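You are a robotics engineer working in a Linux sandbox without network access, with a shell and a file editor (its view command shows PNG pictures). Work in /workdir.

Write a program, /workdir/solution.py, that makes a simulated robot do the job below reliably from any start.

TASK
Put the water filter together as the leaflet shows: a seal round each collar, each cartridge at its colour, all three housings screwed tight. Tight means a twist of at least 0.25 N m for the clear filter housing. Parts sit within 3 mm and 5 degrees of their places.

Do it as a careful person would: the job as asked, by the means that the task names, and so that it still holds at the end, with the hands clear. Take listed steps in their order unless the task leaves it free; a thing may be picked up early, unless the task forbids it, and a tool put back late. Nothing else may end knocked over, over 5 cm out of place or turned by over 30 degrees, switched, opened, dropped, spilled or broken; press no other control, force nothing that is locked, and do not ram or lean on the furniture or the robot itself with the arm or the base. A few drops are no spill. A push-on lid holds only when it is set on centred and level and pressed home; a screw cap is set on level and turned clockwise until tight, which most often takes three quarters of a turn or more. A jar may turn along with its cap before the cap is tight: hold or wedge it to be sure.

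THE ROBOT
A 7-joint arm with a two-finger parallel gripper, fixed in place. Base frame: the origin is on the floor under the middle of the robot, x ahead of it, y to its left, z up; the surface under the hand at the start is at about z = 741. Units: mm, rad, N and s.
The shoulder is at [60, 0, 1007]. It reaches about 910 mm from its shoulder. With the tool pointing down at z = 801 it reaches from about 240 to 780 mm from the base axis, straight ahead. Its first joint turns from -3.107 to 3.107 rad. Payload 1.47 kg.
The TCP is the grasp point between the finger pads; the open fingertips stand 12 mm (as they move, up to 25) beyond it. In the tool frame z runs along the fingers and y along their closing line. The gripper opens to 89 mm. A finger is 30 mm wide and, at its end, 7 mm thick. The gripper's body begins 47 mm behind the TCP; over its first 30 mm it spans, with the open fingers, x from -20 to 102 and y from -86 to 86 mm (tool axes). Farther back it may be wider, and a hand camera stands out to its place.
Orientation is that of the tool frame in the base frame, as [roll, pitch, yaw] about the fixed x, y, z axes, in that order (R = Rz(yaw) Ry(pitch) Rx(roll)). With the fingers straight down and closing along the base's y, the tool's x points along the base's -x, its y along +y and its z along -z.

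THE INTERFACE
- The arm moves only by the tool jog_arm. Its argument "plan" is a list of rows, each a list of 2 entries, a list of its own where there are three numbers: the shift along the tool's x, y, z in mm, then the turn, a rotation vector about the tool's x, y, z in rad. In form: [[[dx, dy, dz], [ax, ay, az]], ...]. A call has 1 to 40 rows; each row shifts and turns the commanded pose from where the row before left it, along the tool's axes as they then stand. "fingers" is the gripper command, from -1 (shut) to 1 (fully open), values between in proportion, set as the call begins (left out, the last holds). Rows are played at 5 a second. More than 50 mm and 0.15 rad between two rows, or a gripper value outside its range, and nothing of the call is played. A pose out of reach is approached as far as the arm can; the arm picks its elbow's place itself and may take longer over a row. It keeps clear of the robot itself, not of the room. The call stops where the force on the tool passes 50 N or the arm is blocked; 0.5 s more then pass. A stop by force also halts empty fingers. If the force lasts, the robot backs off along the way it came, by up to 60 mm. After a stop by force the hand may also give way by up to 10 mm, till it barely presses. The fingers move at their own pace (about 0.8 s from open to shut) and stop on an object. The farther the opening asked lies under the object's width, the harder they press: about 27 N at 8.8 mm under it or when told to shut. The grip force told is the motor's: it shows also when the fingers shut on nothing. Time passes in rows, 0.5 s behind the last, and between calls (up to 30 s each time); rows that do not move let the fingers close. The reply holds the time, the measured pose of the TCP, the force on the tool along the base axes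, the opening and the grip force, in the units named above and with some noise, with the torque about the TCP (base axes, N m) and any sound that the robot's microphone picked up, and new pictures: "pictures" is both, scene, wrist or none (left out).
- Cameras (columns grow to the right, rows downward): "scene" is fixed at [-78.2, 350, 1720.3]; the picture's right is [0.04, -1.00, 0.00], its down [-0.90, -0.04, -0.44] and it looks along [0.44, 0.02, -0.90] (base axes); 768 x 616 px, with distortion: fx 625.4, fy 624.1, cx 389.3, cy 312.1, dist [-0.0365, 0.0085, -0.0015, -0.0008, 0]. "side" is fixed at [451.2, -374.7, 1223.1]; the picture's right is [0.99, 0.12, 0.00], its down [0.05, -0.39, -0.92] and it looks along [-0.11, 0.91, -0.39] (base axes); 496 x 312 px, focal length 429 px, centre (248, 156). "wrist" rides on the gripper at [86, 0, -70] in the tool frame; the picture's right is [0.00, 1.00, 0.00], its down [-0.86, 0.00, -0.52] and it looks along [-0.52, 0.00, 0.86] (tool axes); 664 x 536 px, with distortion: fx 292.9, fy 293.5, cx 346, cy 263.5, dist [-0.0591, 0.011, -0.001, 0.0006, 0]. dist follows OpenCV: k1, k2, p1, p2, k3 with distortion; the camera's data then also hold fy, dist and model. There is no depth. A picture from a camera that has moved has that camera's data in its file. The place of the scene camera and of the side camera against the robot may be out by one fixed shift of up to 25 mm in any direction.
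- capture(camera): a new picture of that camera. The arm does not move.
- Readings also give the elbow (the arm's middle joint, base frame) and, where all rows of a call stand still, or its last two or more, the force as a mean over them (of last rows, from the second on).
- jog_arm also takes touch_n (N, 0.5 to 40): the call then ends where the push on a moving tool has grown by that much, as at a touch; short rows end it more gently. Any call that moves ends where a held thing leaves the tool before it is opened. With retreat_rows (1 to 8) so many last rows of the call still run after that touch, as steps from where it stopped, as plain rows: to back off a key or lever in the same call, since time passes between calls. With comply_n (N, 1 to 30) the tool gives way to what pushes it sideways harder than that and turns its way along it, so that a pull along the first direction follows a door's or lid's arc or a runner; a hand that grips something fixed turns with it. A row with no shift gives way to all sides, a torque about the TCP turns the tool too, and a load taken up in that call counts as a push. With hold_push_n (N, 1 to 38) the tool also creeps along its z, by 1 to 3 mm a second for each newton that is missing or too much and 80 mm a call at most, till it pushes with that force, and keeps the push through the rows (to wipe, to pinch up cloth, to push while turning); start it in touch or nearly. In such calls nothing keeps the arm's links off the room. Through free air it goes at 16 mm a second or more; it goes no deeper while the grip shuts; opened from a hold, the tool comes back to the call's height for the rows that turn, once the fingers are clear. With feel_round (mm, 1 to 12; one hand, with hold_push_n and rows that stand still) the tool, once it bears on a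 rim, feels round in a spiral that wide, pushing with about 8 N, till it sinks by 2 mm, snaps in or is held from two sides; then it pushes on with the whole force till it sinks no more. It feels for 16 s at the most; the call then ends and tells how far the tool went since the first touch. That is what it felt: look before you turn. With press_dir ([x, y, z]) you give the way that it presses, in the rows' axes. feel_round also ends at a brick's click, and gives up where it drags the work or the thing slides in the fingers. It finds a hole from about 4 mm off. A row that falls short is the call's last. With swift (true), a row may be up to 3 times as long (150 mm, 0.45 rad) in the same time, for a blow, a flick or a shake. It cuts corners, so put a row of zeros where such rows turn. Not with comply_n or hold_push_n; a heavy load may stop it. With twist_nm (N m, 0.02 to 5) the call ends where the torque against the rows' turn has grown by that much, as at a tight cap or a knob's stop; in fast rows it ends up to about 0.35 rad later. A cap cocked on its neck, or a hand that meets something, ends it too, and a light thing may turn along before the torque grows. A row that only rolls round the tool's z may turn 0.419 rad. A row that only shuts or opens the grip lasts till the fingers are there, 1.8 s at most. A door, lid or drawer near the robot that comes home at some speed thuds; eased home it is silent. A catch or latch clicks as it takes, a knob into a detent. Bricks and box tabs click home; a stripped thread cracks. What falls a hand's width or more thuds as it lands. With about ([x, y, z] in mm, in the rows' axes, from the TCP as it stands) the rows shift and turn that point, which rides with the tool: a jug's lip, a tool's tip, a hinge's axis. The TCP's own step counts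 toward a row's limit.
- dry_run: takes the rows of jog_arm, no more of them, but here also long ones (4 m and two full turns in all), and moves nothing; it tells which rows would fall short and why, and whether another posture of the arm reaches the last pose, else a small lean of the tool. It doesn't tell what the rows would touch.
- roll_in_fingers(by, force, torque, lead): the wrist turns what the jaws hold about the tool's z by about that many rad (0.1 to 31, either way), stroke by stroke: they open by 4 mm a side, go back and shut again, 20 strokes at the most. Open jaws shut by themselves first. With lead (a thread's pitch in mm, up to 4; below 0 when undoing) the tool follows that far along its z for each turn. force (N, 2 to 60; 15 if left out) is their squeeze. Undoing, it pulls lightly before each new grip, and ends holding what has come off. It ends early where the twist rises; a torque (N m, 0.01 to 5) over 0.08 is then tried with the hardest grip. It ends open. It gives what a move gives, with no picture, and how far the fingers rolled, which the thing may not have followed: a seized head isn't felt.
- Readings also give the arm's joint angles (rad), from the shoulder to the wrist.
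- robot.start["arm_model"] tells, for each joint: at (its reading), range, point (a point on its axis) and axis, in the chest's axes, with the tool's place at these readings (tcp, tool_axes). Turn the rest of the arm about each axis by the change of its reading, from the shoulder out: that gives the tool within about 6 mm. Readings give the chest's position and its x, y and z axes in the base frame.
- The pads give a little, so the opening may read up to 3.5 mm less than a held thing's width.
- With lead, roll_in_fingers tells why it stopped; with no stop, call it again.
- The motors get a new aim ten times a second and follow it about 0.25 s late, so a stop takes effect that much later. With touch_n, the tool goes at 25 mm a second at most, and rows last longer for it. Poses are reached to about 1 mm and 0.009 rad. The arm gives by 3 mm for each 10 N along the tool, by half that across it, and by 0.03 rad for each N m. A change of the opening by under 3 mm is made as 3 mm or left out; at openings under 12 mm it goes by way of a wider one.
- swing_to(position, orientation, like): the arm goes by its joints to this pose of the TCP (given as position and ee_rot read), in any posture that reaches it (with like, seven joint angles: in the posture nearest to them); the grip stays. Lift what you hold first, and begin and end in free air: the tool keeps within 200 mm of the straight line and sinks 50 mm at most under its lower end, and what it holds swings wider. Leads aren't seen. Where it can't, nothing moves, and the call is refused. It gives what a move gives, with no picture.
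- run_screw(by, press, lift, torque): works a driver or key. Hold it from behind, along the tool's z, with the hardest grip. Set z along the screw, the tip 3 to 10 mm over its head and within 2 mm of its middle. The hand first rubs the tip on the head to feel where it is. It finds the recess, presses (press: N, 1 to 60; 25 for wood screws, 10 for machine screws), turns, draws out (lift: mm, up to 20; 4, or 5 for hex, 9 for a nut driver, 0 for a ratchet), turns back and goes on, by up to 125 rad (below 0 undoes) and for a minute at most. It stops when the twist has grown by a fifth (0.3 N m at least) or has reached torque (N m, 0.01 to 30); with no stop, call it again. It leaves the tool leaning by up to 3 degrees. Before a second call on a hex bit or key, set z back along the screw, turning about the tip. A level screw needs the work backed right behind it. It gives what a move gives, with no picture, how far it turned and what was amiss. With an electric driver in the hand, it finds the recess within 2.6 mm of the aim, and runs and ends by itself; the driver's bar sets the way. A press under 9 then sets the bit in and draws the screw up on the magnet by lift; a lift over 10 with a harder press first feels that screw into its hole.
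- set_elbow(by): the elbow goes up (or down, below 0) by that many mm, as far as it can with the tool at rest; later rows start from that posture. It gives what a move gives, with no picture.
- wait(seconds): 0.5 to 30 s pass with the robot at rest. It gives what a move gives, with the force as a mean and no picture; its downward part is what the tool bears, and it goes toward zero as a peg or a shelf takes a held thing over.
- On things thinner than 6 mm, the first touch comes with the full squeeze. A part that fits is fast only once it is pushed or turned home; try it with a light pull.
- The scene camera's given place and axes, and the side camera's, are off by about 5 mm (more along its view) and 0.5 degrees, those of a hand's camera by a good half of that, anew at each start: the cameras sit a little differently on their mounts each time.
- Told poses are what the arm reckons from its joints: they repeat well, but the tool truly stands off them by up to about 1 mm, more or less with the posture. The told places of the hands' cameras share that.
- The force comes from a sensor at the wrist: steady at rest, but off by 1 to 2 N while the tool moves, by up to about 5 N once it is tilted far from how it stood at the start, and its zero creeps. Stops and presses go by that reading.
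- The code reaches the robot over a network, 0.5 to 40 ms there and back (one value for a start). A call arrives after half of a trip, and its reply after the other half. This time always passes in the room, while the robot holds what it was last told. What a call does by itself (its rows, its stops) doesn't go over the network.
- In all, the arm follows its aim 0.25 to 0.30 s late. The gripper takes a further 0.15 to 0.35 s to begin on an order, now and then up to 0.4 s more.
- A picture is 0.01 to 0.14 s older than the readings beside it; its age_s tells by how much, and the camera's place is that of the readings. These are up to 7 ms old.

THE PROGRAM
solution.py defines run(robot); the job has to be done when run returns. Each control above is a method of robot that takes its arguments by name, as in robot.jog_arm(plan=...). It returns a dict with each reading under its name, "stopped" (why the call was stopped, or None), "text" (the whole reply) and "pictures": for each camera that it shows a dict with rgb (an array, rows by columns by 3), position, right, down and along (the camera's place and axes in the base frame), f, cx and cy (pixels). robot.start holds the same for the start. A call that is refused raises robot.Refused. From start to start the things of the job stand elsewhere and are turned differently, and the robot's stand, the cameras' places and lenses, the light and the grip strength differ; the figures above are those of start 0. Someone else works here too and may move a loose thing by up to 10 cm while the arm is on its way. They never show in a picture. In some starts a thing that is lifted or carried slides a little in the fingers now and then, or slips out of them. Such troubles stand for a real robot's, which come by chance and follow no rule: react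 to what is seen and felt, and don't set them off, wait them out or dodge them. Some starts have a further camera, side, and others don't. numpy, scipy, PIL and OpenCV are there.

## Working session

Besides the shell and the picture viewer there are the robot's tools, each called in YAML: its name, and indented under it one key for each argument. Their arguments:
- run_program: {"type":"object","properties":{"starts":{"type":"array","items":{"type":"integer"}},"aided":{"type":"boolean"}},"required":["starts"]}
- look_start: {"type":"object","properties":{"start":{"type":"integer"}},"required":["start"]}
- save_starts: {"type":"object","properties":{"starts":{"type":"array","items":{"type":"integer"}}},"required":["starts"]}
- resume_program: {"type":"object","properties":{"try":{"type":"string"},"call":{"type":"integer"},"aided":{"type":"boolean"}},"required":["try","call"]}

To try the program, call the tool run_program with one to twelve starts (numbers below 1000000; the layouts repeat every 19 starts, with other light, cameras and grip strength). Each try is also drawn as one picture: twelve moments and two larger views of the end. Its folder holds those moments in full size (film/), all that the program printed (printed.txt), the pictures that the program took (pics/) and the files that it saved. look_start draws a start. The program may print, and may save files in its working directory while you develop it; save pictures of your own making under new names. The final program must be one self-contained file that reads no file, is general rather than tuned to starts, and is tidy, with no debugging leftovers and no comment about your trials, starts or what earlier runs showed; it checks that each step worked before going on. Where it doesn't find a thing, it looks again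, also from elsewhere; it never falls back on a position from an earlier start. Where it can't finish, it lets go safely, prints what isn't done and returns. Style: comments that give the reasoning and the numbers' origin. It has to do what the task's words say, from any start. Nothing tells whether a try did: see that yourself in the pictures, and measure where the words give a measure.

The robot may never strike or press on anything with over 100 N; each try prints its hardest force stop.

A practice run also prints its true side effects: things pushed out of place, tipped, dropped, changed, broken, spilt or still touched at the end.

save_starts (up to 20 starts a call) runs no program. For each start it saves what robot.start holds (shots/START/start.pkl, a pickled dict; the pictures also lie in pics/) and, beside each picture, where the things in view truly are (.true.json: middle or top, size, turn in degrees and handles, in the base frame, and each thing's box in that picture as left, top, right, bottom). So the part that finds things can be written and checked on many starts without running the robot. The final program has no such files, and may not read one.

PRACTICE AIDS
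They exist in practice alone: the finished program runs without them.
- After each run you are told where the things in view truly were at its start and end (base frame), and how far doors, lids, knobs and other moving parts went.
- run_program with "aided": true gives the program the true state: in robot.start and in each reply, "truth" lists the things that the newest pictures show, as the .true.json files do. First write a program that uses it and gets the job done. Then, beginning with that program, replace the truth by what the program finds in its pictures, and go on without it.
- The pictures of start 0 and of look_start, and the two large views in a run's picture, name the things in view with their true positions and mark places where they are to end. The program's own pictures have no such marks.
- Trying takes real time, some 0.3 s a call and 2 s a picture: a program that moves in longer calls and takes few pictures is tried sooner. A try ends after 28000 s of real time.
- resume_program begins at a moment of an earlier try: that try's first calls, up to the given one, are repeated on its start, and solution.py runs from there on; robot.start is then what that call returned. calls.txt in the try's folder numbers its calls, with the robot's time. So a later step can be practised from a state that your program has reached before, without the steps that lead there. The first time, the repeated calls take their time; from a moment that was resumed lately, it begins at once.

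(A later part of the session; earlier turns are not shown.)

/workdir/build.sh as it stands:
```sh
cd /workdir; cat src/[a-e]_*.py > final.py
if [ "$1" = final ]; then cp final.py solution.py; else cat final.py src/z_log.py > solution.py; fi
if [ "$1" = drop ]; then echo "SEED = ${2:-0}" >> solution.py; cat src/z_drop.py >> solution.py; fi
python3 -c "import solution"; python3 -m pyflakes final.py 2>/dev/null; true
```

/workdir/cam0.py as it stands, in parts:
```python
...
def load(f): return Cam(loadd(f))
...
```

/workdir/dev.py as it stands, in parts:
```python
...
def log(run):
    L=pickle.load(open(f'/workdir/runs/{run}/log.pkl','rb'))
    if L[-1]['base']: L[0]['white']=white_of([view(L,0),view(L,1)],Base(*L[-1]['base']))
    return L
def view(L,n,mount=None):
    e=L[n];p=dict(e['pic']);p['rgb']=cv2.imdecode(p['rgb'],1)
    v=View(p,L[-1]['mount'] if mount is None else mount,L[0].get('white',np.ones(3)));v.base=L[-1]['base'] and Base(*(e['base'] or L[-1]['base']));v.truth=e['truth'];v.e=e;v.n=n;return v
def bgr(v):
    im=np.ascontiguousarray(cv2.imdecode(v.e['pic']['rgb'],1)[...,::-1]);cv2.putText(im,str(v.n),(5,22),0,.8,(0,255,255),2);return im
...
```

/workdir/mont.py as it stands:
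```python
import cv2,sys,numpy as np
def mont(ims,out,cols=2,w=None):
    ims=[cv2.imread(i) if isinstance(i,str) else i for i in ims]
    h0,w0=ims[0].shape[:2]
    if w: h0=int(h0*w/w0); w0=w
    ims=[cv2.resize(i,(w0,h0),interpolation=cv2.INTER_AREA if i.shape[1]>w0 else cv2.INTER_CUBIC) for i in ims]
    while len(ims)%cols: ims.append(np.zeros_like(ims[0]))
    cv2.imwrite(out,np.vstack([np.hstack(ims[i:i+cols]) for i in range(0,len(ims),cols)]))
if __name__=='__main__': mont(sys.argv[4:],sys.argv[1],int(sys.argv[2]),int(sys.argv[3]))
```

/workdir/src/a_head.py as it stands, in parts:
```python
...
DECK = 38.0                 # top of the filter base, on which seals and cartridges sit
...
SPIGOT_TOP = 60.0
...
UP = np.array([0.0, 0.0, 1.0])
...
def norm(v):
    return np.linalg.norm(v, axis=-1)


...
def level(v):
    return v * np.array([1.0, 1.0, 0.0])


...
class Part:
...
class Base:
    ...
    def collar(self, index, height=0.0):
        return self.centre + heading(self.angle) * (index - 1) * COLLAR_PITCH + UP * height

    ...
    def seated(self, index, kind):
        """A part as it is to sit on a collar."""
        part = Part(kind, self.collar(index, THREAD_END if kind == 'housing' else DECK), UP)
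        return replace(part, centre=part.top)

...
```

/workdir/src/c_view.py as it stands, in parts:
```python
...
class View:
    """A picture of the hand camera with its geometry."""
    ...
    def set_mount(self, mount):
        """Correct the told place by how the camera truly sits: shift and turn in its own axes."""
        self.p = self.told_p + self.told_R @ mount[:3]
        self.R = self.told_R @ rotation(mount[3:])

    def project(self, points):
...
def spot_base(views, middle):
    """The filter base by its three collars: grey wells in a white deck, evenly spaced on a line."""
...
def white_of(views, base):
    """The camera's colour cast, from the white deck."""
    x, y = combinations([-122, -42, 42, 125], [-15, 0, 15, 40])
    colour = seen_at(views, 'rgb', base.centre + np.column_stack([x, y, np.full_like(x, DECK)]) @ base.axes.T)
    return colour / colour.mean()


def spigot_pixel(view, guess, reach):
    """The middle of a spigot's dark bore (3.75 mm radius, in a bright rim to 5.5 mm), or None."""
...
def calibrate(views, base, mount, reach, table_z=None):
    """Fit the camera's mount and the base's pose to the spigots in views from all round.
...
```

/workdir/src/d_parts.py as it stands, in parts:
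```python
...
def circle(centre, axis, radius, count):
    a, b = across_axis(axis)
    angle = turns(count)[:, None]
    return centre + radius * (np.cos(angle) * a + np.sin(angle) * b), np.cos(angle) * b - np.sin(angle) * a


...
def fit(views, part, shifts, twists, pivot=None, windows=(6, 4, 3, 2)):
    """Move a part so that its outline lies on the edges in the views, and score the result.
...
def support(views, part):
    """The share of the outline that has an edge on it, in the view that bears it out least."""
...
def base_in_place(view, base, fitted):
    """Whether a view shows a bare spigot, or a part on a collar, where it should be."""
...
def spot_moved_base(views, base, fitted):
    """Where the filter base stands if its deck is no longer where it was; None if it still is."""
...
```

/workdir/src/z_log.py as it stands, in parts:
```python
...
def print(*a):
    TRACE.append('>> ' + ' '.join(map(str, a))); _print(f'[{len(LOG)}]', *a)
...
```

run_program:
  starts: [138,139,140,141,142,143,144,145,146,147]

```text
start 138: the program ran to its end; ended at 891 s after 432 calls; force stops 0; side effects: none; picture: runs/058_start138/film.png
truly, at the start (base frame, mm): water filter base middle [394.0, 398.0, 793.0], turned -48.0 degrees; red seal ring middle [274.0, 329.0, 744.0], turned -41.0 degrees; white filter cartridge middle [557.0, 213.0, 785.0], turned -51.0 degrees; red seal ring middle [338.0, 273.0, 744.0], turned -41.0 degrees; black filter cartridge middle [457.0, 95.0, 785.0], turned -72.0 degrees; red seal ring middle [402.0, 218.0, 744.0], turned -41.0 degrees; orange filter cartridge middle [664.0, 259.0, 785.0], turned -134.0 degrees; clear filter housing middle [95.0, 483.0, 759.0], turned 123.0 degrees; clear filter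 housing middle [213.0, 603.0, 759.0], turned -12.0 degrees; clear filter housing middle [231.0, 743.0, 759.0], turned -155.0 degrees; seal rest middle [338.0, 273.0, 736.0], turned -41.0 degrees
truly, at the end (base frame, mm): water filter base middle [394.0, 398.0, 793.0], turned -48.0 degrees; red seal ring middle [322.0, 477.0, 770.0], turned -42.0 degrees; white filter cartridge middle [323.0, 477.0, 823.0], turned -11.0 degrees; red seal ring middle [378.0, 415.0, 770.0], turned -32.0 degrees; black filter cartridge middle [379.0, 415.0, 823.0], turned -32.0 degrees; red seal ring middle [436.0, 351.0, 770.0], turned -52.0 degrees; orange filter cartridge middle [436.0, 351.0, 823.0], turned -104.0 degrees; clear filter housing middle [322.0, 477.0, 842.0], turned 68.0 degrees; clear filter housing middle [379.0, 415.0, 842.0], turned 61.0 degrees; clear filter housing middle [436.0, 352.0, 842.0], turned -91.0 degrees; seal rest middle [338.0, 273.0, 736.0], turned -41.0 degrees
The housing is tight at 0.45 N m.
Collar 2, housing: the housing is not where it was seen.
The housing is tight at 0.46 N m.
The housing is tight at 0.43 N m.
The filter is put together and tight.

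start 139: the program ran to its end; ended at 939 s after 456 calls; force stops 0; side effects: none; picture: runs/058_start139/film.png
truly, at the start (base frame, mm): water filter base middle [563.0, 410.0, 810.0], turned 147.0 degrees; red seal ring middle [354.0, 352.0, 761.0], turned -34.0 degrees; white filter cartridge middle [557.0, 151.0, 802.0], turned -42.0 degrees; red seal ring middle [424.0, 304.0, 761.0], turned -34.0 degrees; black filter cartridge middle [648.0, 51.0, 802.0], turned -15.0 degrees; red seal ring middle [494.0, 256.0, 761.0], turned -34.0 degrees; orange filter cartridge middle [747.0, 216.0, 802.0], turned 96.0 degrees; clear filter housing middle [252.0, 409.0, 776.0], turned -122.0 degrees; clear filter housing middle [291.0, 548.0, 776.0], turned -20.0 degrees; clear filter housing middle [387.0, 681.0, 776.0], turned 30.0 degrees
truly, at the end (base frame, mm): water filter base middle [562.0, 410.0, 810.0], turned 147.0 degrees; red seal ring middle [510.0, 444.0, 787.0], turned -65.0 degrees; white filter cartridge middle [651.0, 351.0, 840.0], turned -42.0 degrees; red seal ring middle [582.0, 398.0, 787.0], turned -61.0 degrees; black filter cartridge middle [580.0, 398.0, 840.0], turned 26.0 degrees; red seal ring middle [653.0, 351.0, 787.0], turned -75.0 degrees; orange filter cartridge middle [511.0, 444.0, 840.0], turned 126.0 degrees; clear filter housing middle [652.0, 351.0, 858.0], turned -94.0 degrees; clear filter housing middle [581.0, 398.0, 858.0], turned -35.0 degrees; clear filter housing middle [510.0, 444.0, 858.0], turned -59.0 degrees; seal rest middle [424.0, 304.0, 753.0], turned -34.0 degrees
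Collar 3, orange cartridge: the orange cartridge left the fingers.
The housing is tight at 0.59 N m.
The housing is tight at 0.43 N m.
The housing is tight at 0.46 N m.
The filter is put together and tight.

start 140: the program ran to its end; ended at 901 s after 433 calls; force stops 0; side effects: none; picture: runs/058_start140/film.png
truly, at the start (base frame, mm): water filter base middle [516.0, -265.0, 812.0], turned -101.0 degrees; red seal ring middle [296.0, -140.0, 763.0], turned -95.0 degrees; white filter cartridge middle [297.0, -442.0, 804.0], turned 53.0 degrees; red seal ring middle [289.0, -225.0, 763.0], turned -95.0 degrees; black filter cartridge middle [343.0, -550.0, 804.0], turned -140.0 degrees; red seal ring middle [281.0, -309.0, 763.0], turned -95.0 degrees; orange filter cartridge middle [549.0, -545.0, 804.0], turned 21.0 degrees; clear filter housing middle [353.0, 91.0, 778.0], turned 40.0 degrees; clear filter housing middle [455.0, 36.0, 778.0], turned -163.0 degrees; clear filter housing middle [597.0, -13.0, 778.0], turned 14.0 degrees; clear sweets lid middle [499.0, 243.0, 790.0], turned -97.0 degrees
truly, at the end (base frame, mm): water filter base middle [516.0, -264.0, 812.0], turned -100.0 degrees; red seal ring middle [536.0, -159.0, 789.0], turned -83.0 degrees; white filter cartridge middle [535.0, -159.0, 842.0], turned 103.0 degrees; red seal ring middle [521.0, -242.0, 789.0], turned -83.0 degrees; black filter cartridge middle [519.0, -242.0, 842.0], turned -110.0 degrees; red seal ring middle [505.0, -325.0, 789.0], turned -74.0 degrees; orange filter cartridge middle [505.0, -326.0, 842.0], turned 22.0 degrees; clear filter housing middle [535.0, -159.0, 860.0], turned 78.0 degrees; clear filter housing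 middle [520.0, -242.0, 860.0], turned -81.0 degrees; clear filter housing middle [505.0, -326.0, 860.0], turned -143.0 degrees; seal rest middle [289.0, -225.0, 755.0], turned -95.0 degrees; water filter leaflet middle [703.0, -286.0, 881.0], turned -99.0 degrees
The housing is tight at 0.58 N m.
The housing is tight at 0.62 N m.
The housing is tight at 0.55 N m.
The filter is put together and tight.

start 141: the program ran to its end; ended at 814 s after 395 calls; force stops 0; side effects: none; picture: runs/058_start141/film.png
truly, at the start (base frame, mm): water filter base middle [563.0, 420.0, 802.0], turned -48.0 degrees; red seal ring middle [412.0, 373.0, 753.0], turned -69.0 degrees; white filter cartridge middle [705.0, 162.0, 794.0], turned 147.0 degrees; red seal ring middle [443.0, 294.0, 753.0], turned -69.0 degrees; black filter cartridge middle [697.0, 44.0, 794.0], turned 75.0 degrees; red seal ring middle [474.0, 214.0, 753.0], turned -69.0 degrees; orange filter cartridge middle [651.0, 112.0, 794.0], turned 135.0 degrees; clear filter housing middle [265.0, 397.0, 768.0], turned 22.0 degrees; clear filter housing middle [320.0, 569.0, 768.0], turned 145.0 degrees; clear filter housing middle [550.0, 666.0, 768.0], turned -163.0 degrees; clear sweets lid middle [209.0, 729.0, 780.0], turned -50.0 degrees; seal rest middle [443.0, 294.0, 745.0], turned -69.0 degrees
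truly, at the end (base frame, mm): water filter base middle [563.0, 420.0, 802.0], turned -48.0 degrees; red seal ring middle [492.0, 501.0, 779.0], turned -56.0 degrees; white filter cartridge middle [491.0, 500.0, 832.0], turned -173.0 degrees; red seal ring middle [549.0, 438.0, 779.0], turned -57.0 degrees; black filter cartridge middle [548.0, 438.0, 832.0], turned 96.0 degrees; red seal ring middle [605.0, 374.0, 779.0], turned -49.0 degrees; orange filter cartridge middle [604.0, 373.0, 832.0], turned 175.0 degrees; clear filter housing middle [492.0, 501.0, 850.0], turned -81.0 degrees; clear filter housing middle [548.0, 437.0, 850.0], turned -56.0 degrees; clear filter housing middle [604.0, 374.0, 850.0], turned 100.0 degrees; seal rest middle [443.0, 294.0, 745.0], turned -69.0 degrees
The housing is tight at 0.56 N m.
The housing is tight at 0.55 N m.
The housing is tight at 0.52 N m.
The filter is put together and tight.

start 142: the program ran to its end; ended at 843 s after 426 calls; force stops 0; side effects: none; picture: runs/058_start142/film.png
truly, at the start (base frame, mm): water filter base middle [530.0, 240.0, 807.0], turned -54.0 degrees; red seal ring middle [280.0, 168.0, 758.0], turned -54.0 degrees; white filter cartridge middle [710.0, 75.0, 799.0], turned 118.0 degrees; red seal ring middle [331.0, 100.0, 758.0], turned -54.0 degrees; black filter cartridge middle [489.0, 30.0, 799.0], turned -142.0 degrees; red seal ring middle [381.0, 31.0, 758.0], turned -54.0 degrees; orange filter cartridge middle [677.0, -27.0, 799.0], turned 152.0 degrees; clear filter housing middle [187.0, 305.0, 773.0], turned -161.0 degrees; clear filter housing middle [299.0, 450.0, 773.0], turned 66.0 degrees; clear filter housing middle [404.0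, 573.0, 773.0], turned 139.0 degrees; seal rest middle [331.0, 100.0, 750.0], turned -54.0 degrees
truly, at the end (base frame, mm): water filter base middle [530.0, 240.0, 807.0], turned -54.0 degrees; red seal ring middle [466.0, 328.0, 784.0], turned -32.0 degrees; white filter cartridge middle [466.0, 328.0, 837.0], turned 168.0 degrees; red seal ring middle [517.0, 259.0, 784.0], turned -33.0 degrees; black filter cartridge middle [517.0, 259.0, 837.0], turned -133.0 degrees; red seal ring middle [567.0, 191.0, 784.0], turned -53.0 degrees; orange filter cartridge middle [567.0, 190.0, 837.0], turned 172.0 degrees; clear filter housing middle [466.0, 327.0, 855.0], turned 97.0 degrees; clear filter housing middle [516.0, 259.0, 855.0], turned -75.0 degrees; clear filter housing middle [567.0, 190.0, 855.0], turned -91.0 degrees; seal rest middle [331.0, 100.0, 750.0], turned -54.0 degrees; water filter leaflet middle [675.0, 346.0, 877.0], turned -58.0 degrees
The housing is tight at 0.45 N m.
The housing is tight at 0.64 N m.
The housing is tight at 0.52 N m.
The filter is put together and tight.

start 143: the program ran to its end; ended at 985 s after 524 calls; force stops 0; side effects: wf housing0 on the floor; picture: runs/058_start143/film.png
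truly, at the start (base frame, mm): water filter base middle [518.0, 431.0, 803.0], turned 141.0 degrees; red seal ring middle [293.0, 326.0, 754.0], turned -15.0 degrees; white filter cartridge middle [702.0, 274.0, 795.0], turned -139.0 degrees; red seal ring middle [375.0, 305.0, 754.0], turned -15.0 degrees; black filter cartridge middle [537.0, 175.0, 795.0], turned -49.0 degrees; red seal ring middle [457.0, 283.0, 754.0], turned -15.0 degrees; orange filter cartridge middle [606.0, 229.0, 795.0], turned -156.0 degrees; clear filter housing middle [165.0, 486.0, 769.0], turned -126.0 degrees; clear filter housing middle [247.0, 426.0, 769.0], turned 62.0 degrees; clear filter housing middle [261.0, 639.0, 769.0], turned -94.0 degrees
truly, at the end (base frame, mm): water filter base middle [518.0, 431.0, 803.0], turned 141.0 degrees; red seal ring middle [469.0, 470.0, 780.0], turned 153.0 degrees; white filter cartridge middle [602.0, 364.0, 833.0], turned -99.0 degrees; red seal ring middle [536.0, 417.0, 780.0], turned -16.0 degrees; black filter cartridge middle [535.0, 418.0, 833.0], turned -28.0 degrees; red seal ring middle [602.0, 364.0, 780.0], turned -24.0 degrees; orange filter cartridge middle [469.0, 471.0, 833.0], turned -147.0 degrees; clear filter housing middle [390.0, 433.0, 29.0], turned -58.0 degrees; clear filter housing middle [601.0, 364.0, 852.0], turned -34.0 degrees; clear filter housing middle [535.0, 417.0, 852.0], turned 26.0 degrees; seal rest middle [375.0, 305.0, 746.0], turned -15.0 degrees
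Collar 1, housing: the housing left the fingers.
The housing is tight at 0.47 N m.
Collar 2, housing: the housing left the fingers.
The housing is tight at 0.54 N m.
Collar 3, housing: no loose housing is to be seen.
Collar 3, housing: no loose housing is to be seen.
Collar 3, housing: no loose housing is to be seen.
Collar 3, housing: no loose housing is to be seen.
Not done: housing on collar 3.

start 144: the program ran to its end; ended at 996 s after 513 calls; force stops 0; side effects: none; picture: runs/058_start144/film.png
truly, at the start (base frame, mm): water filter base middle [606.0, 293.0, 806.0], turned 139.0 degrees; red seal ring middle [430.0, 292.0, 757.0], turned -58.0 degrees; white filter cartridge middle [710.0, 54.0, 798.0], turned -143.0 degrees; red seal ring middle [475.0, 220.0, 757.0], turned -58.0 degrees; black filter cartridge middle [606.0, -4.0, 798.0], turned 125.0 degrees; red seal ring middle [520.0, 148.0, 757.0], turned -58.0 degrees; orange filter cartridge middle [771.0, 129.0, 798.0], turned 120.0 degrees; clear filter housing middle [318.0, 407.0, 772.0], turned -28.0 degrees; clear filter housing middle [400.0, 501.0, 772.0], turned -35.0 degrees; clear filter housing middle [456.0, 592.0, 772.0], turned -48.0 degrees; seal rest middle [475.0, 220.0, 749.0], turned -58.0 degrees
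truly, at the end (base frame, mm): water filter base middle [606.0, 293.0, 806.0], turned 139.0 degrees; red seal ring middle [559.0, 333.0, 783.0], turned -160.0 degrees; white filter cartridge middle [687.0, 222.0, 836.0], turned -134.0 degrees; red seal ring middle [622.0, 278.0, 783.0], turned -58.0 degrees; black filter cartridge middle [623.0, 278.0, 836.0], turned 155.0 degrees; red seal ring middle [686.0, 221.0, 783.0], turned -60.0 degrees; orange filter cartridge middle [560.0, 334.0, 836.0], turned 138.0 degrees; clear filter housing middle [686.0, 222.0, 854.0], turned -64.0 degrees; clear filter housing middle [623.0, 278.0, 854.0], turned -12.0 degrees; clear filter housing middle [559.0, 334.0, 854.0], turned -67.0 degrees; seal rest middle [475.0, 220.0, 749.0], turned -58.0 degrees
Collar 3, seal: the seal left the fingers.
The housing is tight at 0.43 N m.
The housing is tight at 0.46 N m.
Collar 2: the housing does not sit right.
Collar 2, housing: the housing does not go on.
The housing is tight at 0.57 N m.
The filter is put together and tight.

start 145: the program ran to its end; ended at 1007 s after 521 calls; force stops 0; side effects: none; picture: runs/058_start145/film.png
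truly, at the start (base frame, mm): water filter base middle [472.0, 483.0, 800.0], turned -54.0 degrees; red seal ring middle [378.0, 352.0, 751.0], turned -51.0 degrees; white filter cartridge middle [671.0, 332.0, 792.0], turned -87.0 degrees; red seal ring middle [431.0, 286.0, 751.0], turned -51.0 degrees; black filter cartridge middle [657.0, 241.0, 792.0], turned 79.0 degrees; red seal ring middle [485.0, 220.0, 751.0], turned -51.0 degrees; orange filter cartridge middle [772.0, 403.0, 792.0], turned 10.0 degrees; clear filter housing middle [157.0, 569.0, 766.0], turned 130.0 degrees; clear filter housing middle [236.0, 649.0, 766.0], turned 135.0 degrees; clear filter housing middle [287.0, 753.0, 766.0], turned 152.0 degrees; seal rest middle [431.0, 286.0, 743.0], turned -51.0 degrees
truly, at the end (base frame, mm): water filter base middle [472.0, 483.0, 800.0], turned -54.0 degrees; red seal ring middle [408.0, 570.0, 777.0], turned -53.0 degrees; white filter cartridge middle [409.0, 569.0, 830.0], turned -59.0 degrees; red seal ring middle [459.0, 501.0, 777.0], turned -34.0 degrees; black filter cartridge middle [458.0, 501.0, 830.0], turned 109.0 degrees; red seal ring middle [509.0, 432.0, 777.0], turned -12.0 degrees; orange filter cartridge middle [509.0, 432.0, 830.0], turned 130.0 degrees; clear filter housing middle [409.0, 570.0, 848.0], turned 103.0 degrees; clear filter housing middle [459.0, 501.0, 848.0], turned 85.0 degrees; clear filter housing middle [508.0, 432.0, 848.0], turned 28.0 degrees; seal rest middle [431.0, 286.0, 743.0], turned -51.0 degrees
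Collar 1, seal: the filter base is not seen where it was.
The filter base has been moved.
Collar 1: the seal does not sit right.
The filter base has been moved.
The housing is tight at 0.46 N m.
The housing is tight at 0.50 N m.
The housing is tight at 0.43 N m.
The filter is put together and tight.

start 146: the program ran to its end; ended at 862 s after 426 calls; force stops 0; side effects: none; picture: runs/058_start146/film.png
truly, at the start (base frame, mm): water filter base middle [575.0, 322.0, 801.0], turned -44.0 degrees; red seal ring middle [378.0, 334.0, 752.0], turned -51.0 degrees; white filter cartridge middle [583.0, 107.0, 793.0], turned 119.0 degrees; red seal ring middle [431.0, 268.0, 752.0], turned -51.0 degrees; black filter cartridge middle [684.0, 91.0, 793.0], turned 151.0 degrees; red seal ring middle [484.0, 201.0, 752.0], turned -51.0 degrees; orange filter cartridge middle [681.0, 355.0, 793.0], turned -140.0 degrees; clear filter housing middle [228.0, 395.0, 767.0], turned 167.0 degrees; clear filter housing middle [323.0, 500.0, 767.0], turned -37.0 degrees; clear filter housing middle [512.0, 690.0, 767.0], turned 19.0 degrees; seal rest middle [431.0, 268.0, 744.0], turned -51.0 degrees
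truly, at the end (base frame, mm): water filter base middle [575.0, 322.0, 801.0], turned -44.0 degrees; red seal ring middle [498.0, 397.0, 778.0], turned -50.0 degrees; white filter cartridge middle [498.0, 398.0, 831.0], turned 158.0 degrees; red seal ring middle [558.0, 338.0, 778.0], turned -53.0 degrees; black filter cartridge middle [559.0, 339.0, 831.0], turned -169.0 degrees; red seal ring middle [619.0, 278.0, 778.0], turned -52.0 degrees; orange filter cartridge middle [621.0, 279.0, 831.0], turned -60.0 degrees; clear filter housing middle [498.0, 398.0, 850.0], turned 70.0 degrees; clear filter housing middle [559.0, 338.0, 850.0], turned 0.0 degrees; clear filter housing middle [620.0, 279.0, 850.0], turned -106.0 degrees; seal rest middle [431.0, 268.0, 744.0], turned -51.0 degrees
The housing is tight at 0.50 N m.
The housing is tight at 0.57 N m.
The housing is tight at 0.45 N m.
The filter is put together and tight.

start 147: the program ran to its end; ended at 920 s after 428 calls; force stops 0; side effects: none; picture: runs/058_start147/film.png
truly, at the start (base frame, mm): water filter base middle [449.0, 299.0, 804.0], turned -44.0 degrees; red seal ring middle [325.0, 250.0, 755.0], turned -64.0 degrees; white filter cartridge middle [664.0, 31.0, 796.0], turned 108.0 degrees; red seal ring middle [362.0, 174.0, 755.0], turned -64.0 degrees; black filter cartridge middle [537.0, 64.0, 796.0], turned -91.0 degrees; red seal ring middle [399.0, 97.0, 755.0], turned -64.0 degrees; orange filter cartridge middle [615.0, 131.0, 796.0], turned -53.0 degrees; clear filter housing middle [160.0, 384.0, 770.0], turned 129.0 degrees; clear filter housing middle [263.0, 459.0, 770.0], turned 32.0 degrees; clear filter housing middle [356.0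, 594.0, 770.0], turned 62.0 degrees; seal rest middle [362.0, 174.0, 747.0], turned -64.0 degrees
truly, at the end (base frame, mm): water filter base middle [449.0, 299.0, 804.0], turned -43.0 degrees; red seal ring middle [371.0, 373.0, 781.0], turned -39.0 degrees; white filter cartridge middle [371.0, 373.0, 834.0], turned 178.0 degrees; red seal ring middle [433.0, 314.0, 781.0], turned -54.0 degrees; black filter cartridge middle [432.0, 314.0, 834.0], turned -40.0 degrees; red seal ring middle [495.0, 256.0, 781.0], turned -55.0 degrees; orange filter cartridge middle [494.0, 256.0, 834.0], turned -13.0 degrees; clear filter housing middle [371.0, 373.0, 853.0], turned 159.0 degrees; clear filter housing middle [432.0, 314.0, 853.0], turned -5.0 degrees; clear filter housing middle [494.0, 256.0, 853.0], turned -48.0 degrees; seal rest middle [362.0, 173.0, 747.0], turned -64.0 degrees; water filter leaflet middle [645.0, 429.0, 874.0], turned -40.0 degrees
The housing is tight at 0.47 N m.
The housing is tight at 0.46 N m.
The housing is tight at 0.47 N m.
The filter is put together and tight.
```

```bash
cd /workdir && cp solution.py final_058.py && bash build.sh && ls runs/058_start145/pics | head -4; ls runs/058_start145/pics | wc -l; cat runs/058_start145/pics/*001*.json | head -c 600; echo; sed -n '/^def spot_on_collar/,/^def spot_in_hand/p' src/d_parts.py; head -5 runs/058_start143/calls.txt
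```

```text
000_scene.json
000_scene.png
000_side.json
000_side.png
220

def spot_on_collar(views, seated):
    """A part that is at or somewhat above its seat, as it is seen; None if it is not there."""
    guesses = [replace(seated, centre=seated.centre + rise * UP) for rise in (0, 8, 20)]
    if seated.kind == 'seal':
        parts = [fit_ring(views, guess) for guess in guesses]
    elif seated.kind == 'housing':
        parts = [fit(views, replace(guess, corner=corner), 5 * np.eye(3), 0.3 * UP)
                 for guess, corner in product(guesses, np.radians([0, 20, 40]))]
    else:
        parts = [fit(views, guess, 5 * np.eye(3), 0.03 * np.eye(3)[:2]) for guess in guesses]
    part = max(parts, key=lambda fitted: fitted.score)
    if part.kind == 'housing' and seen_at(views, 'blueness', circle(part.top, UP, 10, 8)[0]) < 0.3:
        return None
    if part.kind in COLOURS and (bore_contrast(views, part) < 0.55 or cartridge_colour(views, part) != part.kind):
        return None
    return part if part.score > 0.35 else None


def base_in_place(view, base, fitted):
    """Whether a view shows a bare spigot, or a part on a collar, where it should be."""
    if any(spigot_pixel(view, base.collar(index, SPIGOT_TOP), 2.5) is not None
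           for index, colour in enumerate(COLOURS) if (index, colour) not in fitted):
        return True
    for part in fitted.values():
        seen = fit([view], part, np.eye(3), [], windows=(4, 3))
        if seen.score > 0.45 and norm(seen.centre - part.centre) < 4:
            return True
    return False


def spot_moved_base(views, base, fitted):
    """Where the filter base stands if its deck is no longer where it was; None if it still is."""
    def fit_deck(centre, angle):
        return fit(views, Part('deck', centre, UP, angle), 15 * np.eye(3)[:2], [0.1 * UP], windows=(10, 6, 4, 3, 2))

    deck = fit_deck(base.collar(1, DECK), base.angle)
    if deck.score < 0.45 or not all(base_in_place(view, base, fitted) for view in views):
        grid = plane_grid(base.collar(1, DECK), 330, 5)
        for angle in base.angle + np.radians(np.arange(-88, 89, 8)):
            response = filtered(views, 'relief', grid, bar_kernel(5, angle, np.ptp(DECK_ENDS), 2 * DECK_HALF_WIDTH))
            others = [fit_deck(grid[peak] - heading(angle) * np.mean(DECK_ENDS), angle) for peak in peaks(response, 0, 2, 4)]
            deck = max([deck, *others], key=lambda other: other.score)
    moved = Base(deck.centre - UP * DECK, deck.corner)
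    shift = max(norm(moved.collar(index) - base.collar(index)) for index in range(3))
    stayed = support(views, Part('deck', base.collar(1, DECK), UP, base.angle))
    return moved if shift > 3 and deck.score > max(0.45, stayed + 0.15) else None


def spot_in_hand(view, part, p, R):
1 6.0 s jog_arm
2 8.5 s jog_arm
3 8.5 s capture
4 10.6 s jog_arm
5 10.6 s capturecat: 'runs/058_start145/pics/*001*.json': No such file or directory
```

View /workdir/runs/058_start143/film.png

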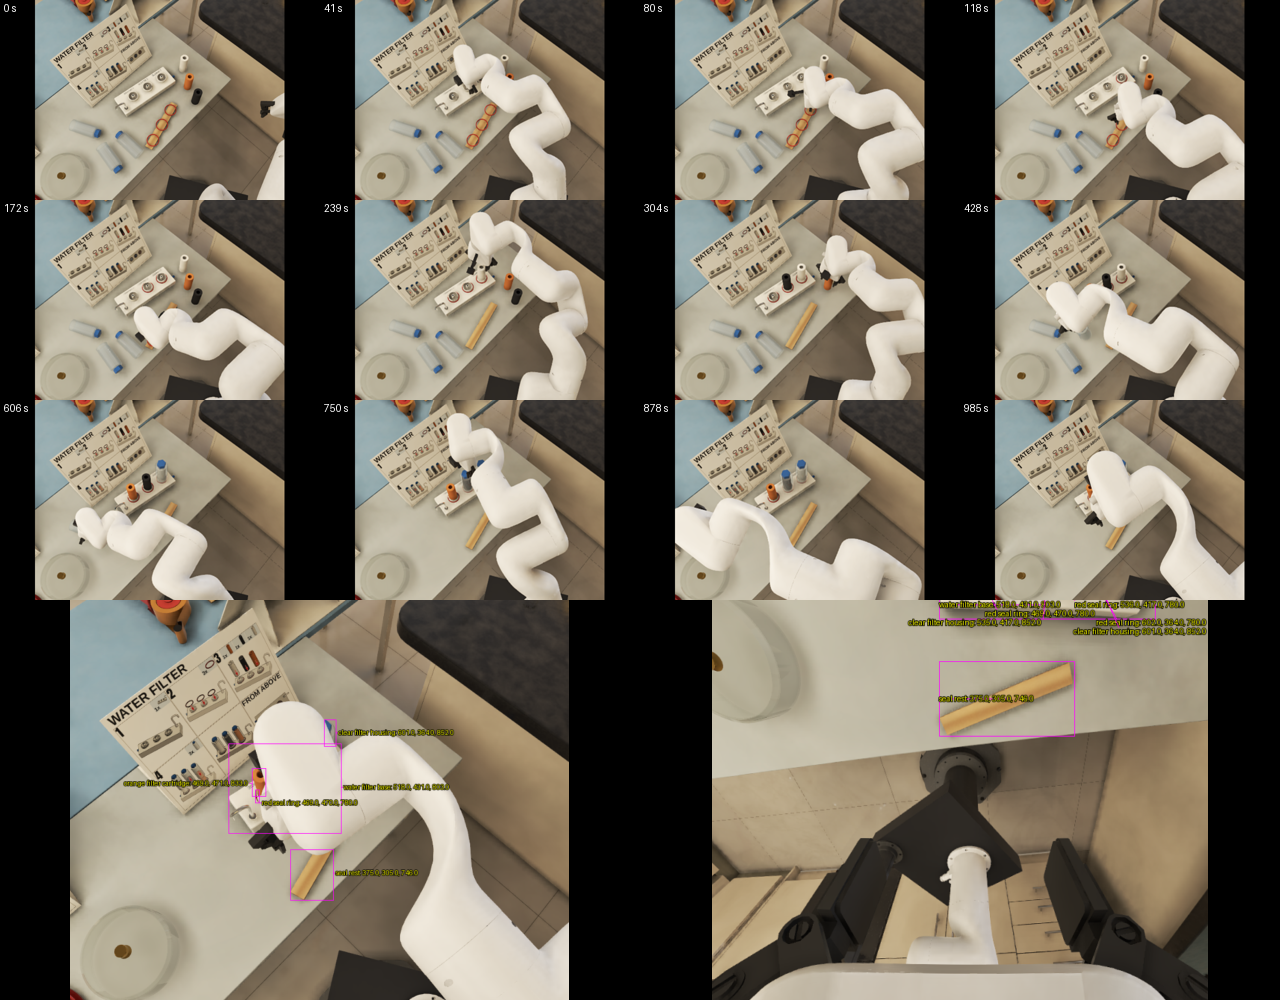

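```bash
cd /workdir && grep -n -i "left\|thud" runs/058_start143/calls.txt | head; ls runs/058_start143/pics | sed -n '7,12p'; python3 - <<'E'
import json,glob
for f in sorted(glob.glob('/workdir/runs/058_start143/pics/*wrist.json'))[52:92]:
    d=json.load(open(f)); print(f[-14:-11],[round(x) for x in d['position']],end='; ')
print(d.keys())
E
```

```text
004_wrist.json
004_wrist.png
006_wrist.json
006_wrist.png
009_wrist.json
009_wrist.png
232 [354, 451, 1166]; 234 [194, 521, 1166]; 236 [316, 559, 888]; 248 [570, 412, 1176]; 250 [633, 316, 1176]; 252 [351, 454, 1165]; 255 [192, 523, 1166]; 257 [287, 499, 889]; 272 [238, 559, 1166]; 274 [395, 481, 1166]; 276 [329, 534, 1010]; 284 [662, 404, 1134]; 320 [570, 412, 1176]; 322 [631, 317, 1176]; 324 [262, 538, 1166]; 326 [91, 574, 1166]; 329 [61, 377, 887]; 341 [497, 460, 1177]; 343 [572, 375, 1177]; 345 [267, 536, 1166]; 347 [96, 575, 1165]; 349 [178, 667, 1172]; 351 [344, 613, 1172]; 353 [254, 503, 888]; 367 [181, 632, 1172]; 369 [347, 575, 1172]; 372 [350, 594, 1009]; 380 [609, 376, 1130]; 423 [572, 373, 1176]; 425 [497, 458, 1176]; 427 [452, 609, 1172]; 429 [293, 686, 1172]; 431 [223, 558, 1166]; 433 [380, 484, 1165]; 435 [596, 240, 1171]; 437 [643, 73, 1172]; 439 [739, 173, 1166]; 441 [675, 336, 1166]; 443 [527, 249, 1167]; 445 [423, 388, 1166]; dict_keys(['position', 'right', 'down', 'along', 'f', 'cx', 'cy', 'fy', 'dist', 'model', 'age_s'])
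```

run_program:
  starts: [144,145]

```text
start 144: the program ran to its end; ended at 987 s after 538 calls; force stops 0; side effects: none; picture: runs/059_start144/film.png
truly, at the start (base frame, mm): water filter base middle [606.0, 293.0, 806.0], turned 139.0 degrees; red seal ring middle [430.0, 292.0, 757.0], turned -58.0 degrees; white filter cartridge middle [710.0, 54.0, 798.0], turned -143.0 degrees; red seal ring middle [475.0, 220.0, 757.0], turned -58.0 degrees; black filter cartridge middle [606.0, -4.0, 798.0], turned 125.0 degrees; red seal ring middle [520.0, 148.0, 757.0], turned -58.0 degrees; orange filter cartridge middle [771.0, 129.0, 798.0], turned 120.0 degrees; clear filter housing middle [318.0, 407.0, 772.0], turned -28.0 degrees; clear filter housing middle [400.0, 501.0, 772.0], turned -35.0 degrees; clear filter housing middle [456.0, 592.0, 772.0], turned -48.0 degrees; seal rest middle [475.0, 220.0, 749.0], turned -58.0 degrees
truly, at the end (base frame, mm): water filter base middle [606.0, 293.0, 806.0], turned 139.0 degrees; red seal ring middle [558.0, 333.0, 783.0], turned -56.0 degrees; white filter cartridge middle [686.0, 222.0, 836.0], turned -124.0 degrees; red seal ring middle [623.0, 279.0, 783.0], turned -56.0 degrees; black filter cartridge middle [623.0, 279.0, 836.0], turned 165.0 degrees; red seal ring middle [686.0, 221.0, 783.0], turned -57.0 degrees; orange filter cartridge middle [559.0, 334.0, 836.0], turned 130.0 degrees; clear filter housing middle [686.0, 222.0, 854.0], turned -161.0 degrees; clear filter housing middle [623.0, 278.0, 854.0], turned -18.0 degrees; clear filter housing middle [559.0, 334.0, 854.0], turned -108.0 degrees; seal rest middle [475.0, 220.0, 749.0], turned -58.0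 degrees
[25] hand seal seen [0.  0.  2.9] tilt 0 true None
[27] Collar 2: the seal does not sit right.
[37] hand seal seen [0.  0.  2.6] tilt 0 true None
[60] Collar 1, housing: the housing is not where it was seen.
[69] hand housing seen [ 0.   0.  -5.6] tilt 3 true None
[69] The housing is tight at 0.53 N m.
[78] The housing is tight at 0.53 N m.
[87] The housing is tight at 0.67 N m.
[89] Collar 3: the housing does not sit right.
[107] Collar 3, housing: no loose housing is to be seen.
[109] Collar 3: the housing does not sit right.
[127] Collar 3, housing: no loose housing is to be seen.
[129] The filter is put together and tight.
[129] twists [0.53, 0.53, 0.67]

start 145: the program ran to its end; ended at 881 s after 432 calls; force stops 0; side effects: none; picture: runs/059_start145/film.png
truly, at the start (base frame, mm): water filter base middle [472.0, 483.0, 800.0], turned -54.0 degrees; red seal ring middle [378.0, 352.0, 751.0], turned -51.0 degrees; white filter cartridge middle [671.0, 332.0, 792.0], turned -87.0 degrees; red seal ring middle [431.0, 286.0, 751.0], turned -51.0 degrees; black filter cartridge middle [657.0, 241.0, 792.0], turned 79.0 degrees; red seal ring middle [485.0, 220.0, 751.0], turned -51.0 degrees; orange filter cartridge middle [772.0, 403.0, 792.0], turned 10.0 degrees; clear filter housing middle [157.0, 569.0, 766.0], turned 130.0 degrees; clear filter housing middle [236.0, 649.0, 766.0], turned 135.0 degrees; clear filter housing middle [287.0, 753.0, 766.0], turned 152.0 degrees; seal rest middle [431.0, 286.0, 743.0], turned -51.0 degrees
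truly, at the end (base frame, mm): water filter base middle [472.0, 483.0, 800.0], turned -54.0 degrees; red seal ring middle [410.0, 570.0, 777.0], turned -40.0 degrees; white filter cartridge middle [410.0, 570.0, 830.0], turned -47.0 degrees; red seal ring middle [459.0, 501.0, 777.0], turned -33.0 degrees; black filter cartridge middle [459.0, 500.0, 830.0], turned 99.0 degrees; red seal ring middle [509.0, 433.0, 777.0], turned -35.0 degrees; orange filter cartridge middle [508.0, 433.0, 830.0], turned 130.0 degrees; clear filter housing middle [409.0, 570.0, 848.0], turned 93.0 degrees; clear filter housing middle [459.0, 501.0, 848.0], turned 84.0 degrees; clear filter housing middle [509.0, 432.0, 848.0], turned 53.0 degrees; seal rest middle [431.0, 286.0, 743.0], turned -51.0 degrees
[60] The housing is tight at 0.53 N m.
[69] The housing is tight at 0.46 N m.
[81] The housing is tight at 0.68 N m.
[83] The filter is put together and tight.
[83] twists [0.53, 0.46, 0.68]
```

```bash
cd /workdir && grep "^inspect.*housing" runs/059_start144/trace.txt; grep -h "^inspect.*housing (" runs/05[2-9]*/trace.txt runs/04[34]*/trace.txt | python3 -c "
import sys,re,numpy as np
A=np.array([[float(x) for x in re.findall(r'-?\d+\.?\d*',l.replace('float64',''))[1:]] for l in sys.stdin]); print(len(A)); print(np.percentile(np.c_[np.hypot(A[:,0],A[:,1]),A[:,2],A[:,4]],[0,5,50,95,98,100],axis=0).round(1).T)"
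python3 - <<'E'
from dev import *
L=log('059_start144'); ims=[]
for n in (87,88):
    v=view(L,n); im=bgr(v); b=v.base; uv=v.project(b.seated(2,'housing').top).astype(int)
    ims.append(im[max(0,uv[1]-110):uv[1]+110,uv[0]-130:uv[0]+130])
print(L[-1]['mount'])
import json
F=sorted(glob.glob('runs/058_start145/pics/*wrist.png'))
for f in F[16:24]: print(f[-13:-10],np.round(json.load(open(f[:-3]+'json'))['position']),end=' ')
mont(ims,'v/a.png',2,450)
E
```

```text
inspect 0 housing None
inspect 0 housing (array([-0.6, -0. , -4.3]), 0, np.float64(0.68))
inspect 1 housing (array([-0.1, -0.2, -3.2]), 0, np.float64(0.64))
inspect 2 housing (array([-0.3, -0.3, 16.6]), 0, np.float64(0.62))
inspect 2 housing (array([-0.2,  0.3, 17.8]), 0, np.float64(0.61))
inspect 2 housing (array([-0.2, -0.4, -1.8]), 0, np.float64(0.53))
101
[[ 0.1  0.2  0.5  1.3  1.4  1.7]
 [-4.8 -4.5 -3.2  0.9  2.  17.8]
 [ 0.5  0.6  0.7  0.8  0.9  0.9]]
[ 0.07  1.36 -1.31  0.    0.   -0.  ]
051 [ 686.  226. 1171.] 053 [ 607.  380. 1167.] 056 [ 489.  346. 1162.] 058 [ 362.  461. 1163.] 061 [301. 396. 915.] 074 [327. 599. 927.] 086 [ 384.  637. 1030.] 089 [ 479.  578. 1030.] 
```

View /workdir/v/a.png

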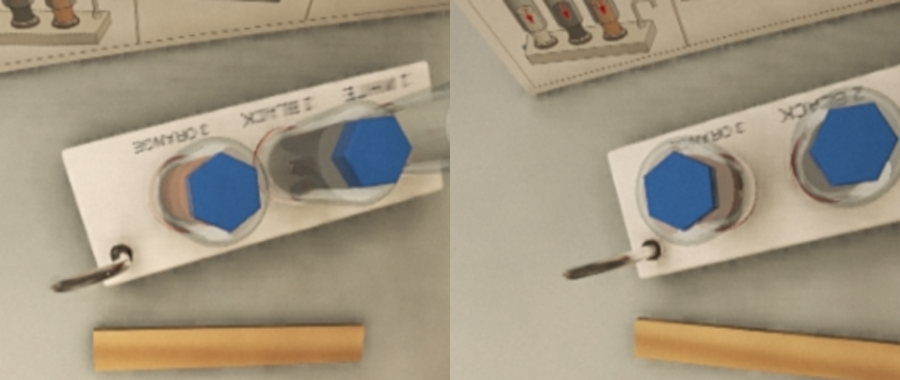

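```bash
cd /workdir && sed -n '144,188p' src/d_parts.py; cat > t44.py <<'E'
from dev import *
import json
def pics(run):
    out={}
    for f in sorted(glob.glob(f'runs/{run}/pics/*wrist.png'))[1:]:
        d=json.load(open(f[:-3]+'json')); d['rgb']=cv2.imread(f)[...,::-1]; out[int(f[-13:-10])]=d
    return out
if __name__=='__main__':
  P=pics('058_start145'); K=list(P); print(K[:16]); L=log('059_start145'); T=Base(*L[-1]['base']); print('good',T,L[-1]['mount']*[1,1,1,57,57,57])
  V=[View(P[k],np.zeros(6),np.ones(3)) for k in K[:9]]
  b0=spot_base(V[:2],level(T.centre)+UP*741); print(b0)
  b,_=calibrate(V[:2],b0,np.zeros(6),9); print(b)
  for v in V:
    v.set_mount(np.zeros(6)); s=[spigot_pixel(v,b.collar(i,SPIGOT_TOP),14) for i in range(3)]; v.set_mount(L[-1]['mount'])
    print([None if u is None else (u-v.project(T.collar(i,SPIGOT_TOP))).round(1) for i,u in enumerate(s)]); v.set_mount(np.zeros(6))
  b,m=calibrate(V,b,np.zeros(6),14); print(b,m*[1,1,1,57,57,57])
  b,m=calibrate(V,b,m,3,T.centre[2]); print(b,m*[1,1,1,57,57,57])
  w=white_of(V[:2],b); ims=[]
  for k in (74,86,89):
    v=View(P[k],m,w,b,holding=k==74); print(k,base_in_place(v,b,{})); im=np.ascontiguousarray(P[k]['rgb'][...,::-1])
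    for i in range(3): cv2.circle(im,tuple(v.project(b.collar(i,SPIGOT_TOP)).astype(int)),2,(0,255,0),-1)
    ims.append(im)
  mont(ims,'v/a.png',3,480)
E
python3 t44.py
```

```text
def cap_support(views, part):
    """The share of the outline of a housing's cap that has blue inside it and none outside."""
    middle, shares = part.top - part.axis * CAP_HEIGHT / 2, []
    for view in views:
        rim = prism_edges(part, view.p, CAP_RADIUS, part.length / 2 - CAP_HEIGHT, part.length / 2, sides=6)[0]
        inner, outer = (sample(view.blueness, view.project(middle + scale * (rim - middle))) for scale in (0.7, 1.3))
        shares.append(np.mean(inner - outer > 0.2))
    return min(shares)


def fit_ring(views, seal, windows=(6, 4, 3, 2)):
    """Fit a seal to several views. If that leaves much of its line unexplained, it may lean any way."""
    def free_fit(guess):
        return fit(views, guess, np.diag([15, 15, 5]), 0.15 * np.array(across_axis(guess.axis)), windows=windows)

    seal = free_fit(seal)
    if not 0.3 < seal.score < 0.9:
        return seal
    leaning = max((free_fit(Part('seal', seal.centre + 6 * UP, rotation(heading(angle), lean) @ UP))
                   for angle, lean in product(turns(6), [0.35, 0.7])), key=lambda fitted: fitted.score)
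    return leaning if leaning.score > seal.score + 0.08 else seal


def fit_resting(views, part, windows=(6, 4, 3, 2)):
    """Fit a part that rests on something. Its height and tilt are only told by two views."""
    if len(views) > 1 and part.kind == 'seal':
        return fit_ring(views, part, windows)
    shifts, twists = [[15, 0, 0], [0, 15, 0]], [0.3 * UP]
    part = fit(views, part, shifts, twists, windows=windows)
    if part.kind == 'housing':
        twists.append(0.3 * part.axis)
        part = max((fit(views, replace(part, corner=part.corner + turn), shifts, twists, windows=windows[-3:])
                    for turn in np.radians([0, 20, 40])), key=lambda fitted: fitted.score)
    if len(views) > 1 and part.lying:
        # Most often it lies flat, so the pictures have to speak clearly for anything else.
        propped = fit(views, part, [*shifts, 5 * UP], [*twists, 0.1 * across_axis(part.axis)[0]], windows=windows)
        part = propped if propped.score > part.score + 0.15 else part
        flat = views[0].base.centre[2] + part.radius
        if max(part.top[2], part.foot[2]) < flat + REST_TOP - 3:    # there is nothing so low to prop it
            part = replace(part, centre=level(part.centre) + flat * UP, axis=unit(level(part.axis)))
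    if part.kind == 'housing':      # in some light, half the outline of its clear body does not show
        part.score = 0.75 * part.score + 0.25 * cap_support(views, part)
    return part

[4, 6, 9, 11, 14, 16, 19, 21, 24, 36, 38, 41, 43, 46, 48, 51]
good Base(centre=array([458.25, 501.77, 736.97]), angle=np.float64(-0.942900657972225)) [ 0.75 -0.87 -3.88 -0.06 -0.29 -0.47]
Base(centre=array([458.25, 499.77, 741.  ]), angle=np.float64(-0.9532940866478231))
Base(centre=array([456.98, 502.39, 734.59]), angle=np.float64(-0.9510537004268445))
[array([-0.1,  0.2]), array([-0.2,  0.1]), array([-0.3,  0.2])]
[array([-1.2, -0.7]), array([-0.8, -0.8]), array([-0.8, -0.8])]
[array([-0.2, -1.3]), array([-0. , -1.3]), array([ 0.1, -1.5])]
[array([1.8, 0. ]), array([2. , 0.3]), array([1.9, 0.4])]
[array([0.1, 1.1]), array([0.2, 1.2]), array([0.1, 1. ])]
[array([6.3, 1.1]), array([4.6, 2.1]), array([2.9, 1.7])]
[array([1.6, 0.9]), array([1.7, 1.2]), array([1.8, 1.6])]
[array([0.4, 0.3]), array([0.3, 0.4]), array([0.3, 0.3])]
[array([0.1, 1.4]), array([-0.2,  1.6]), array([-0.8,  1.1])]
Base(centre=array([459.02, 501.79, 735.65]), angle=np.float64(-0.9554507621741297)) [-2.27 -4.54 -3.08 -0.53  0.03  0.31]
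Base(centre=array([459.03, 501.83, 736.91]), angle=np.float64(-0.9548716348570793)) [-2.58 -3.4  -4.02 -0.39  0.08  0.27]
74 False
86 True
89 True
```

View /workdir/v/a.png

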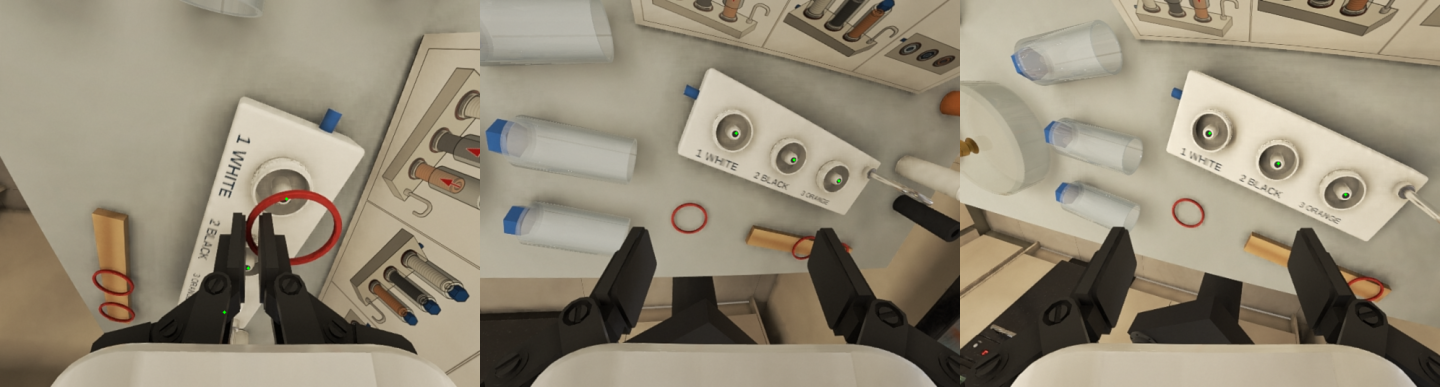

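```bash
cd /workdir && cat > t45.py <<'E'
from t44 import *
P=pics('058_start145'); K=list(P); V=[View(P[k],np.zeros(6),np.ones(3)) for k in K[:9]]
b=Base(np.array([457,502.4,734.6]),-0.951); b,m=calibrate(V,b,np.zeros(6),14); b,m=calibrate(V,b,m,3,737); w=white_of(V[:2],b)
print(max(norm(spigot_pixel(v,b.collar(i,SPIGOT_TOP),3)-v.project(b.collar(i,SPIGOT_TOP))) for v in V for i in range(3)))
print([b.collar(i)[:2].round(1) for i in range(3)], K[22:40])
ims=[]
for a,c in zip(K[22:44],K[23:45]):
    if abs(P[a]['position'][2]-1030)<12 and abs(P[c]['position'][2]-1030)<12:
        vs=[View(P[k],m,w,b) for k in (a,c)]; mv=spot_moved_base(vs,b,{})
        d=fit(vs, Part('deck', b.collar(1,DECK), UP, b.angle), 15*np.eye(3)[:2],[0.1*UP],windows=(10,6,4,3,2))
        print(a,c,mv and [(mv.collar(i)-b.collar(i))[:2].round(1) for i in range(3)],'fit',(d.centre-b.collar(1,DECK)).round(1),round(d.score,2),'stay',round(support(vs,Part('deck', b.collar(1,DECK), UP, b.angle)),2))
        for v in vs: print('   ',[None if (u:=spigot_pixel(v,b.collar(i,SPIGOT_TOP),6)) is None else (u-v.project(b.collar(i,SPIGOT_TOP))).round(1) for i in range(3)])
for r in ('020_start3','023_start3','054_start132','038_start41','041_start41'):
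    try: print(r,log(r)[-1]['mount']*[1,1,1,57,57,57])
    except Exception: pass
E
python3 t45.py
```

```text
2.094262626811593
[array([409.9, 571.2]), array([459. , 501.8]), array([508.1, 432.4])] [89, 91, 93, 96, 107, 119, 121, 124, 126, 128, 130, 146, 148, 151, 153, 155, 157, 159]
119 121 [array([-3. ,  2.3]), array([-3. ,  2.3]), array([-2.9,  2.4])] fit [-3.   2.3  0. ] 0.64 stay 0.31
    [array([-2.1,  1.5]), array([-2.2,  0.8]), array([-1.7,  0.6])]
    [array([-5.9,  0.3]), array([-5.8, -0.3]), array([-4.9, -0.9])]
121 124 [array([ 26.3, -30.9]), array([-92. , -10.8]), array([-210.4,    9.2])] fit [0.1 0.9 0. ] 0.32 stay 0.31
    [array([-5.9,  0.3]), array([-5.8, -0.3]), array([-4.9, -0.9])]
    [array([-1.6,  0.8]), array([-1.5,  0.7]), array([-0.8,  0.6])]
124 126 None fit [-1.6 -0.1  0. ] 0.58 stay 0.28
    [array([-1.6,  0.8]), array([-1.5,  0.7]), array([-0.8,  0.6])]
    [array([-5.1,  0.8]), array([-4.1,  0.1]), array([-3. , -0.1])]
146 148 None fit [-0.8  0.1  0. ] 0.84 stay 0.6
    [array([-2.3,  1.8]), array([-3.3,  1. ]), array([-3.6,  0.4])]
    [array([-1.6,  0.9]), array([-1.2,  0.6]), array([-0.6,  0.5])]
148 151 None fit [-3.1  3.3  0. ] 0.77 stay 0.69
    [array([-1.6,  0.9]), array([-1.2,  0.6]), array([-0.6,  0.5])]
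    [array([-2.2,  0.6]), array([-1.9,  0.2]), array([-1.2,  0.2])]
151 153 None fit [-0.6  0.2  0. ] 0.65 stay 0.65
    [array([-2.2,  0.6]), array([-1.9,  0.2]), array([-1.2,  0.2])]
    [array([-1.4,  0.7]), array([-1.4,  0.4]), array([-1. ,  0.3])]
153 155 None fit [0.7 0.9 0. ] 0.82 stay 0.65
    [array([-1.4,  0.7]), array([-1.4,  0.4]), array([-1. ,  0.3])]
    [array([-1.1,  0.6]), array([-1. ,  0.5]), array([-0.5,  0.5])]
155 157 None fit [-0.9 -0.3  0. ] 0.77 stay 0.59
    [array([-1.1,  0.6]), array([-1. ,  0.5]), array([-0.5,  0.5])]
    [array([-3.1,  0.9]), array([-2.5,  0.4]), array([-1.7,  0.3])]
187 189 None fit [0.5 1.1 0. ] 0.52 stay 0.17
    [array([-1.3, -0.3]), array([-1.2, -0.6]), array([-0.9, -0.7])]
    [array([ 1.7, -0.4]), array([ 1.1, -0.4]), array([ 1.3, -0.3])]
020_start3 [-0.94 -2.22  1.66 -0.08  0.45 -0.21]
023_start3 [-0.88 -2.85  2.18 -0.15  0.38 -0.05]
054_start132 [ 0.39 -4.72 -0.22 -0.15  0.17 -0.03]
038_start41 [-0.1  -1.84  1.78 -0.03  0.14 -0.1 ]
```

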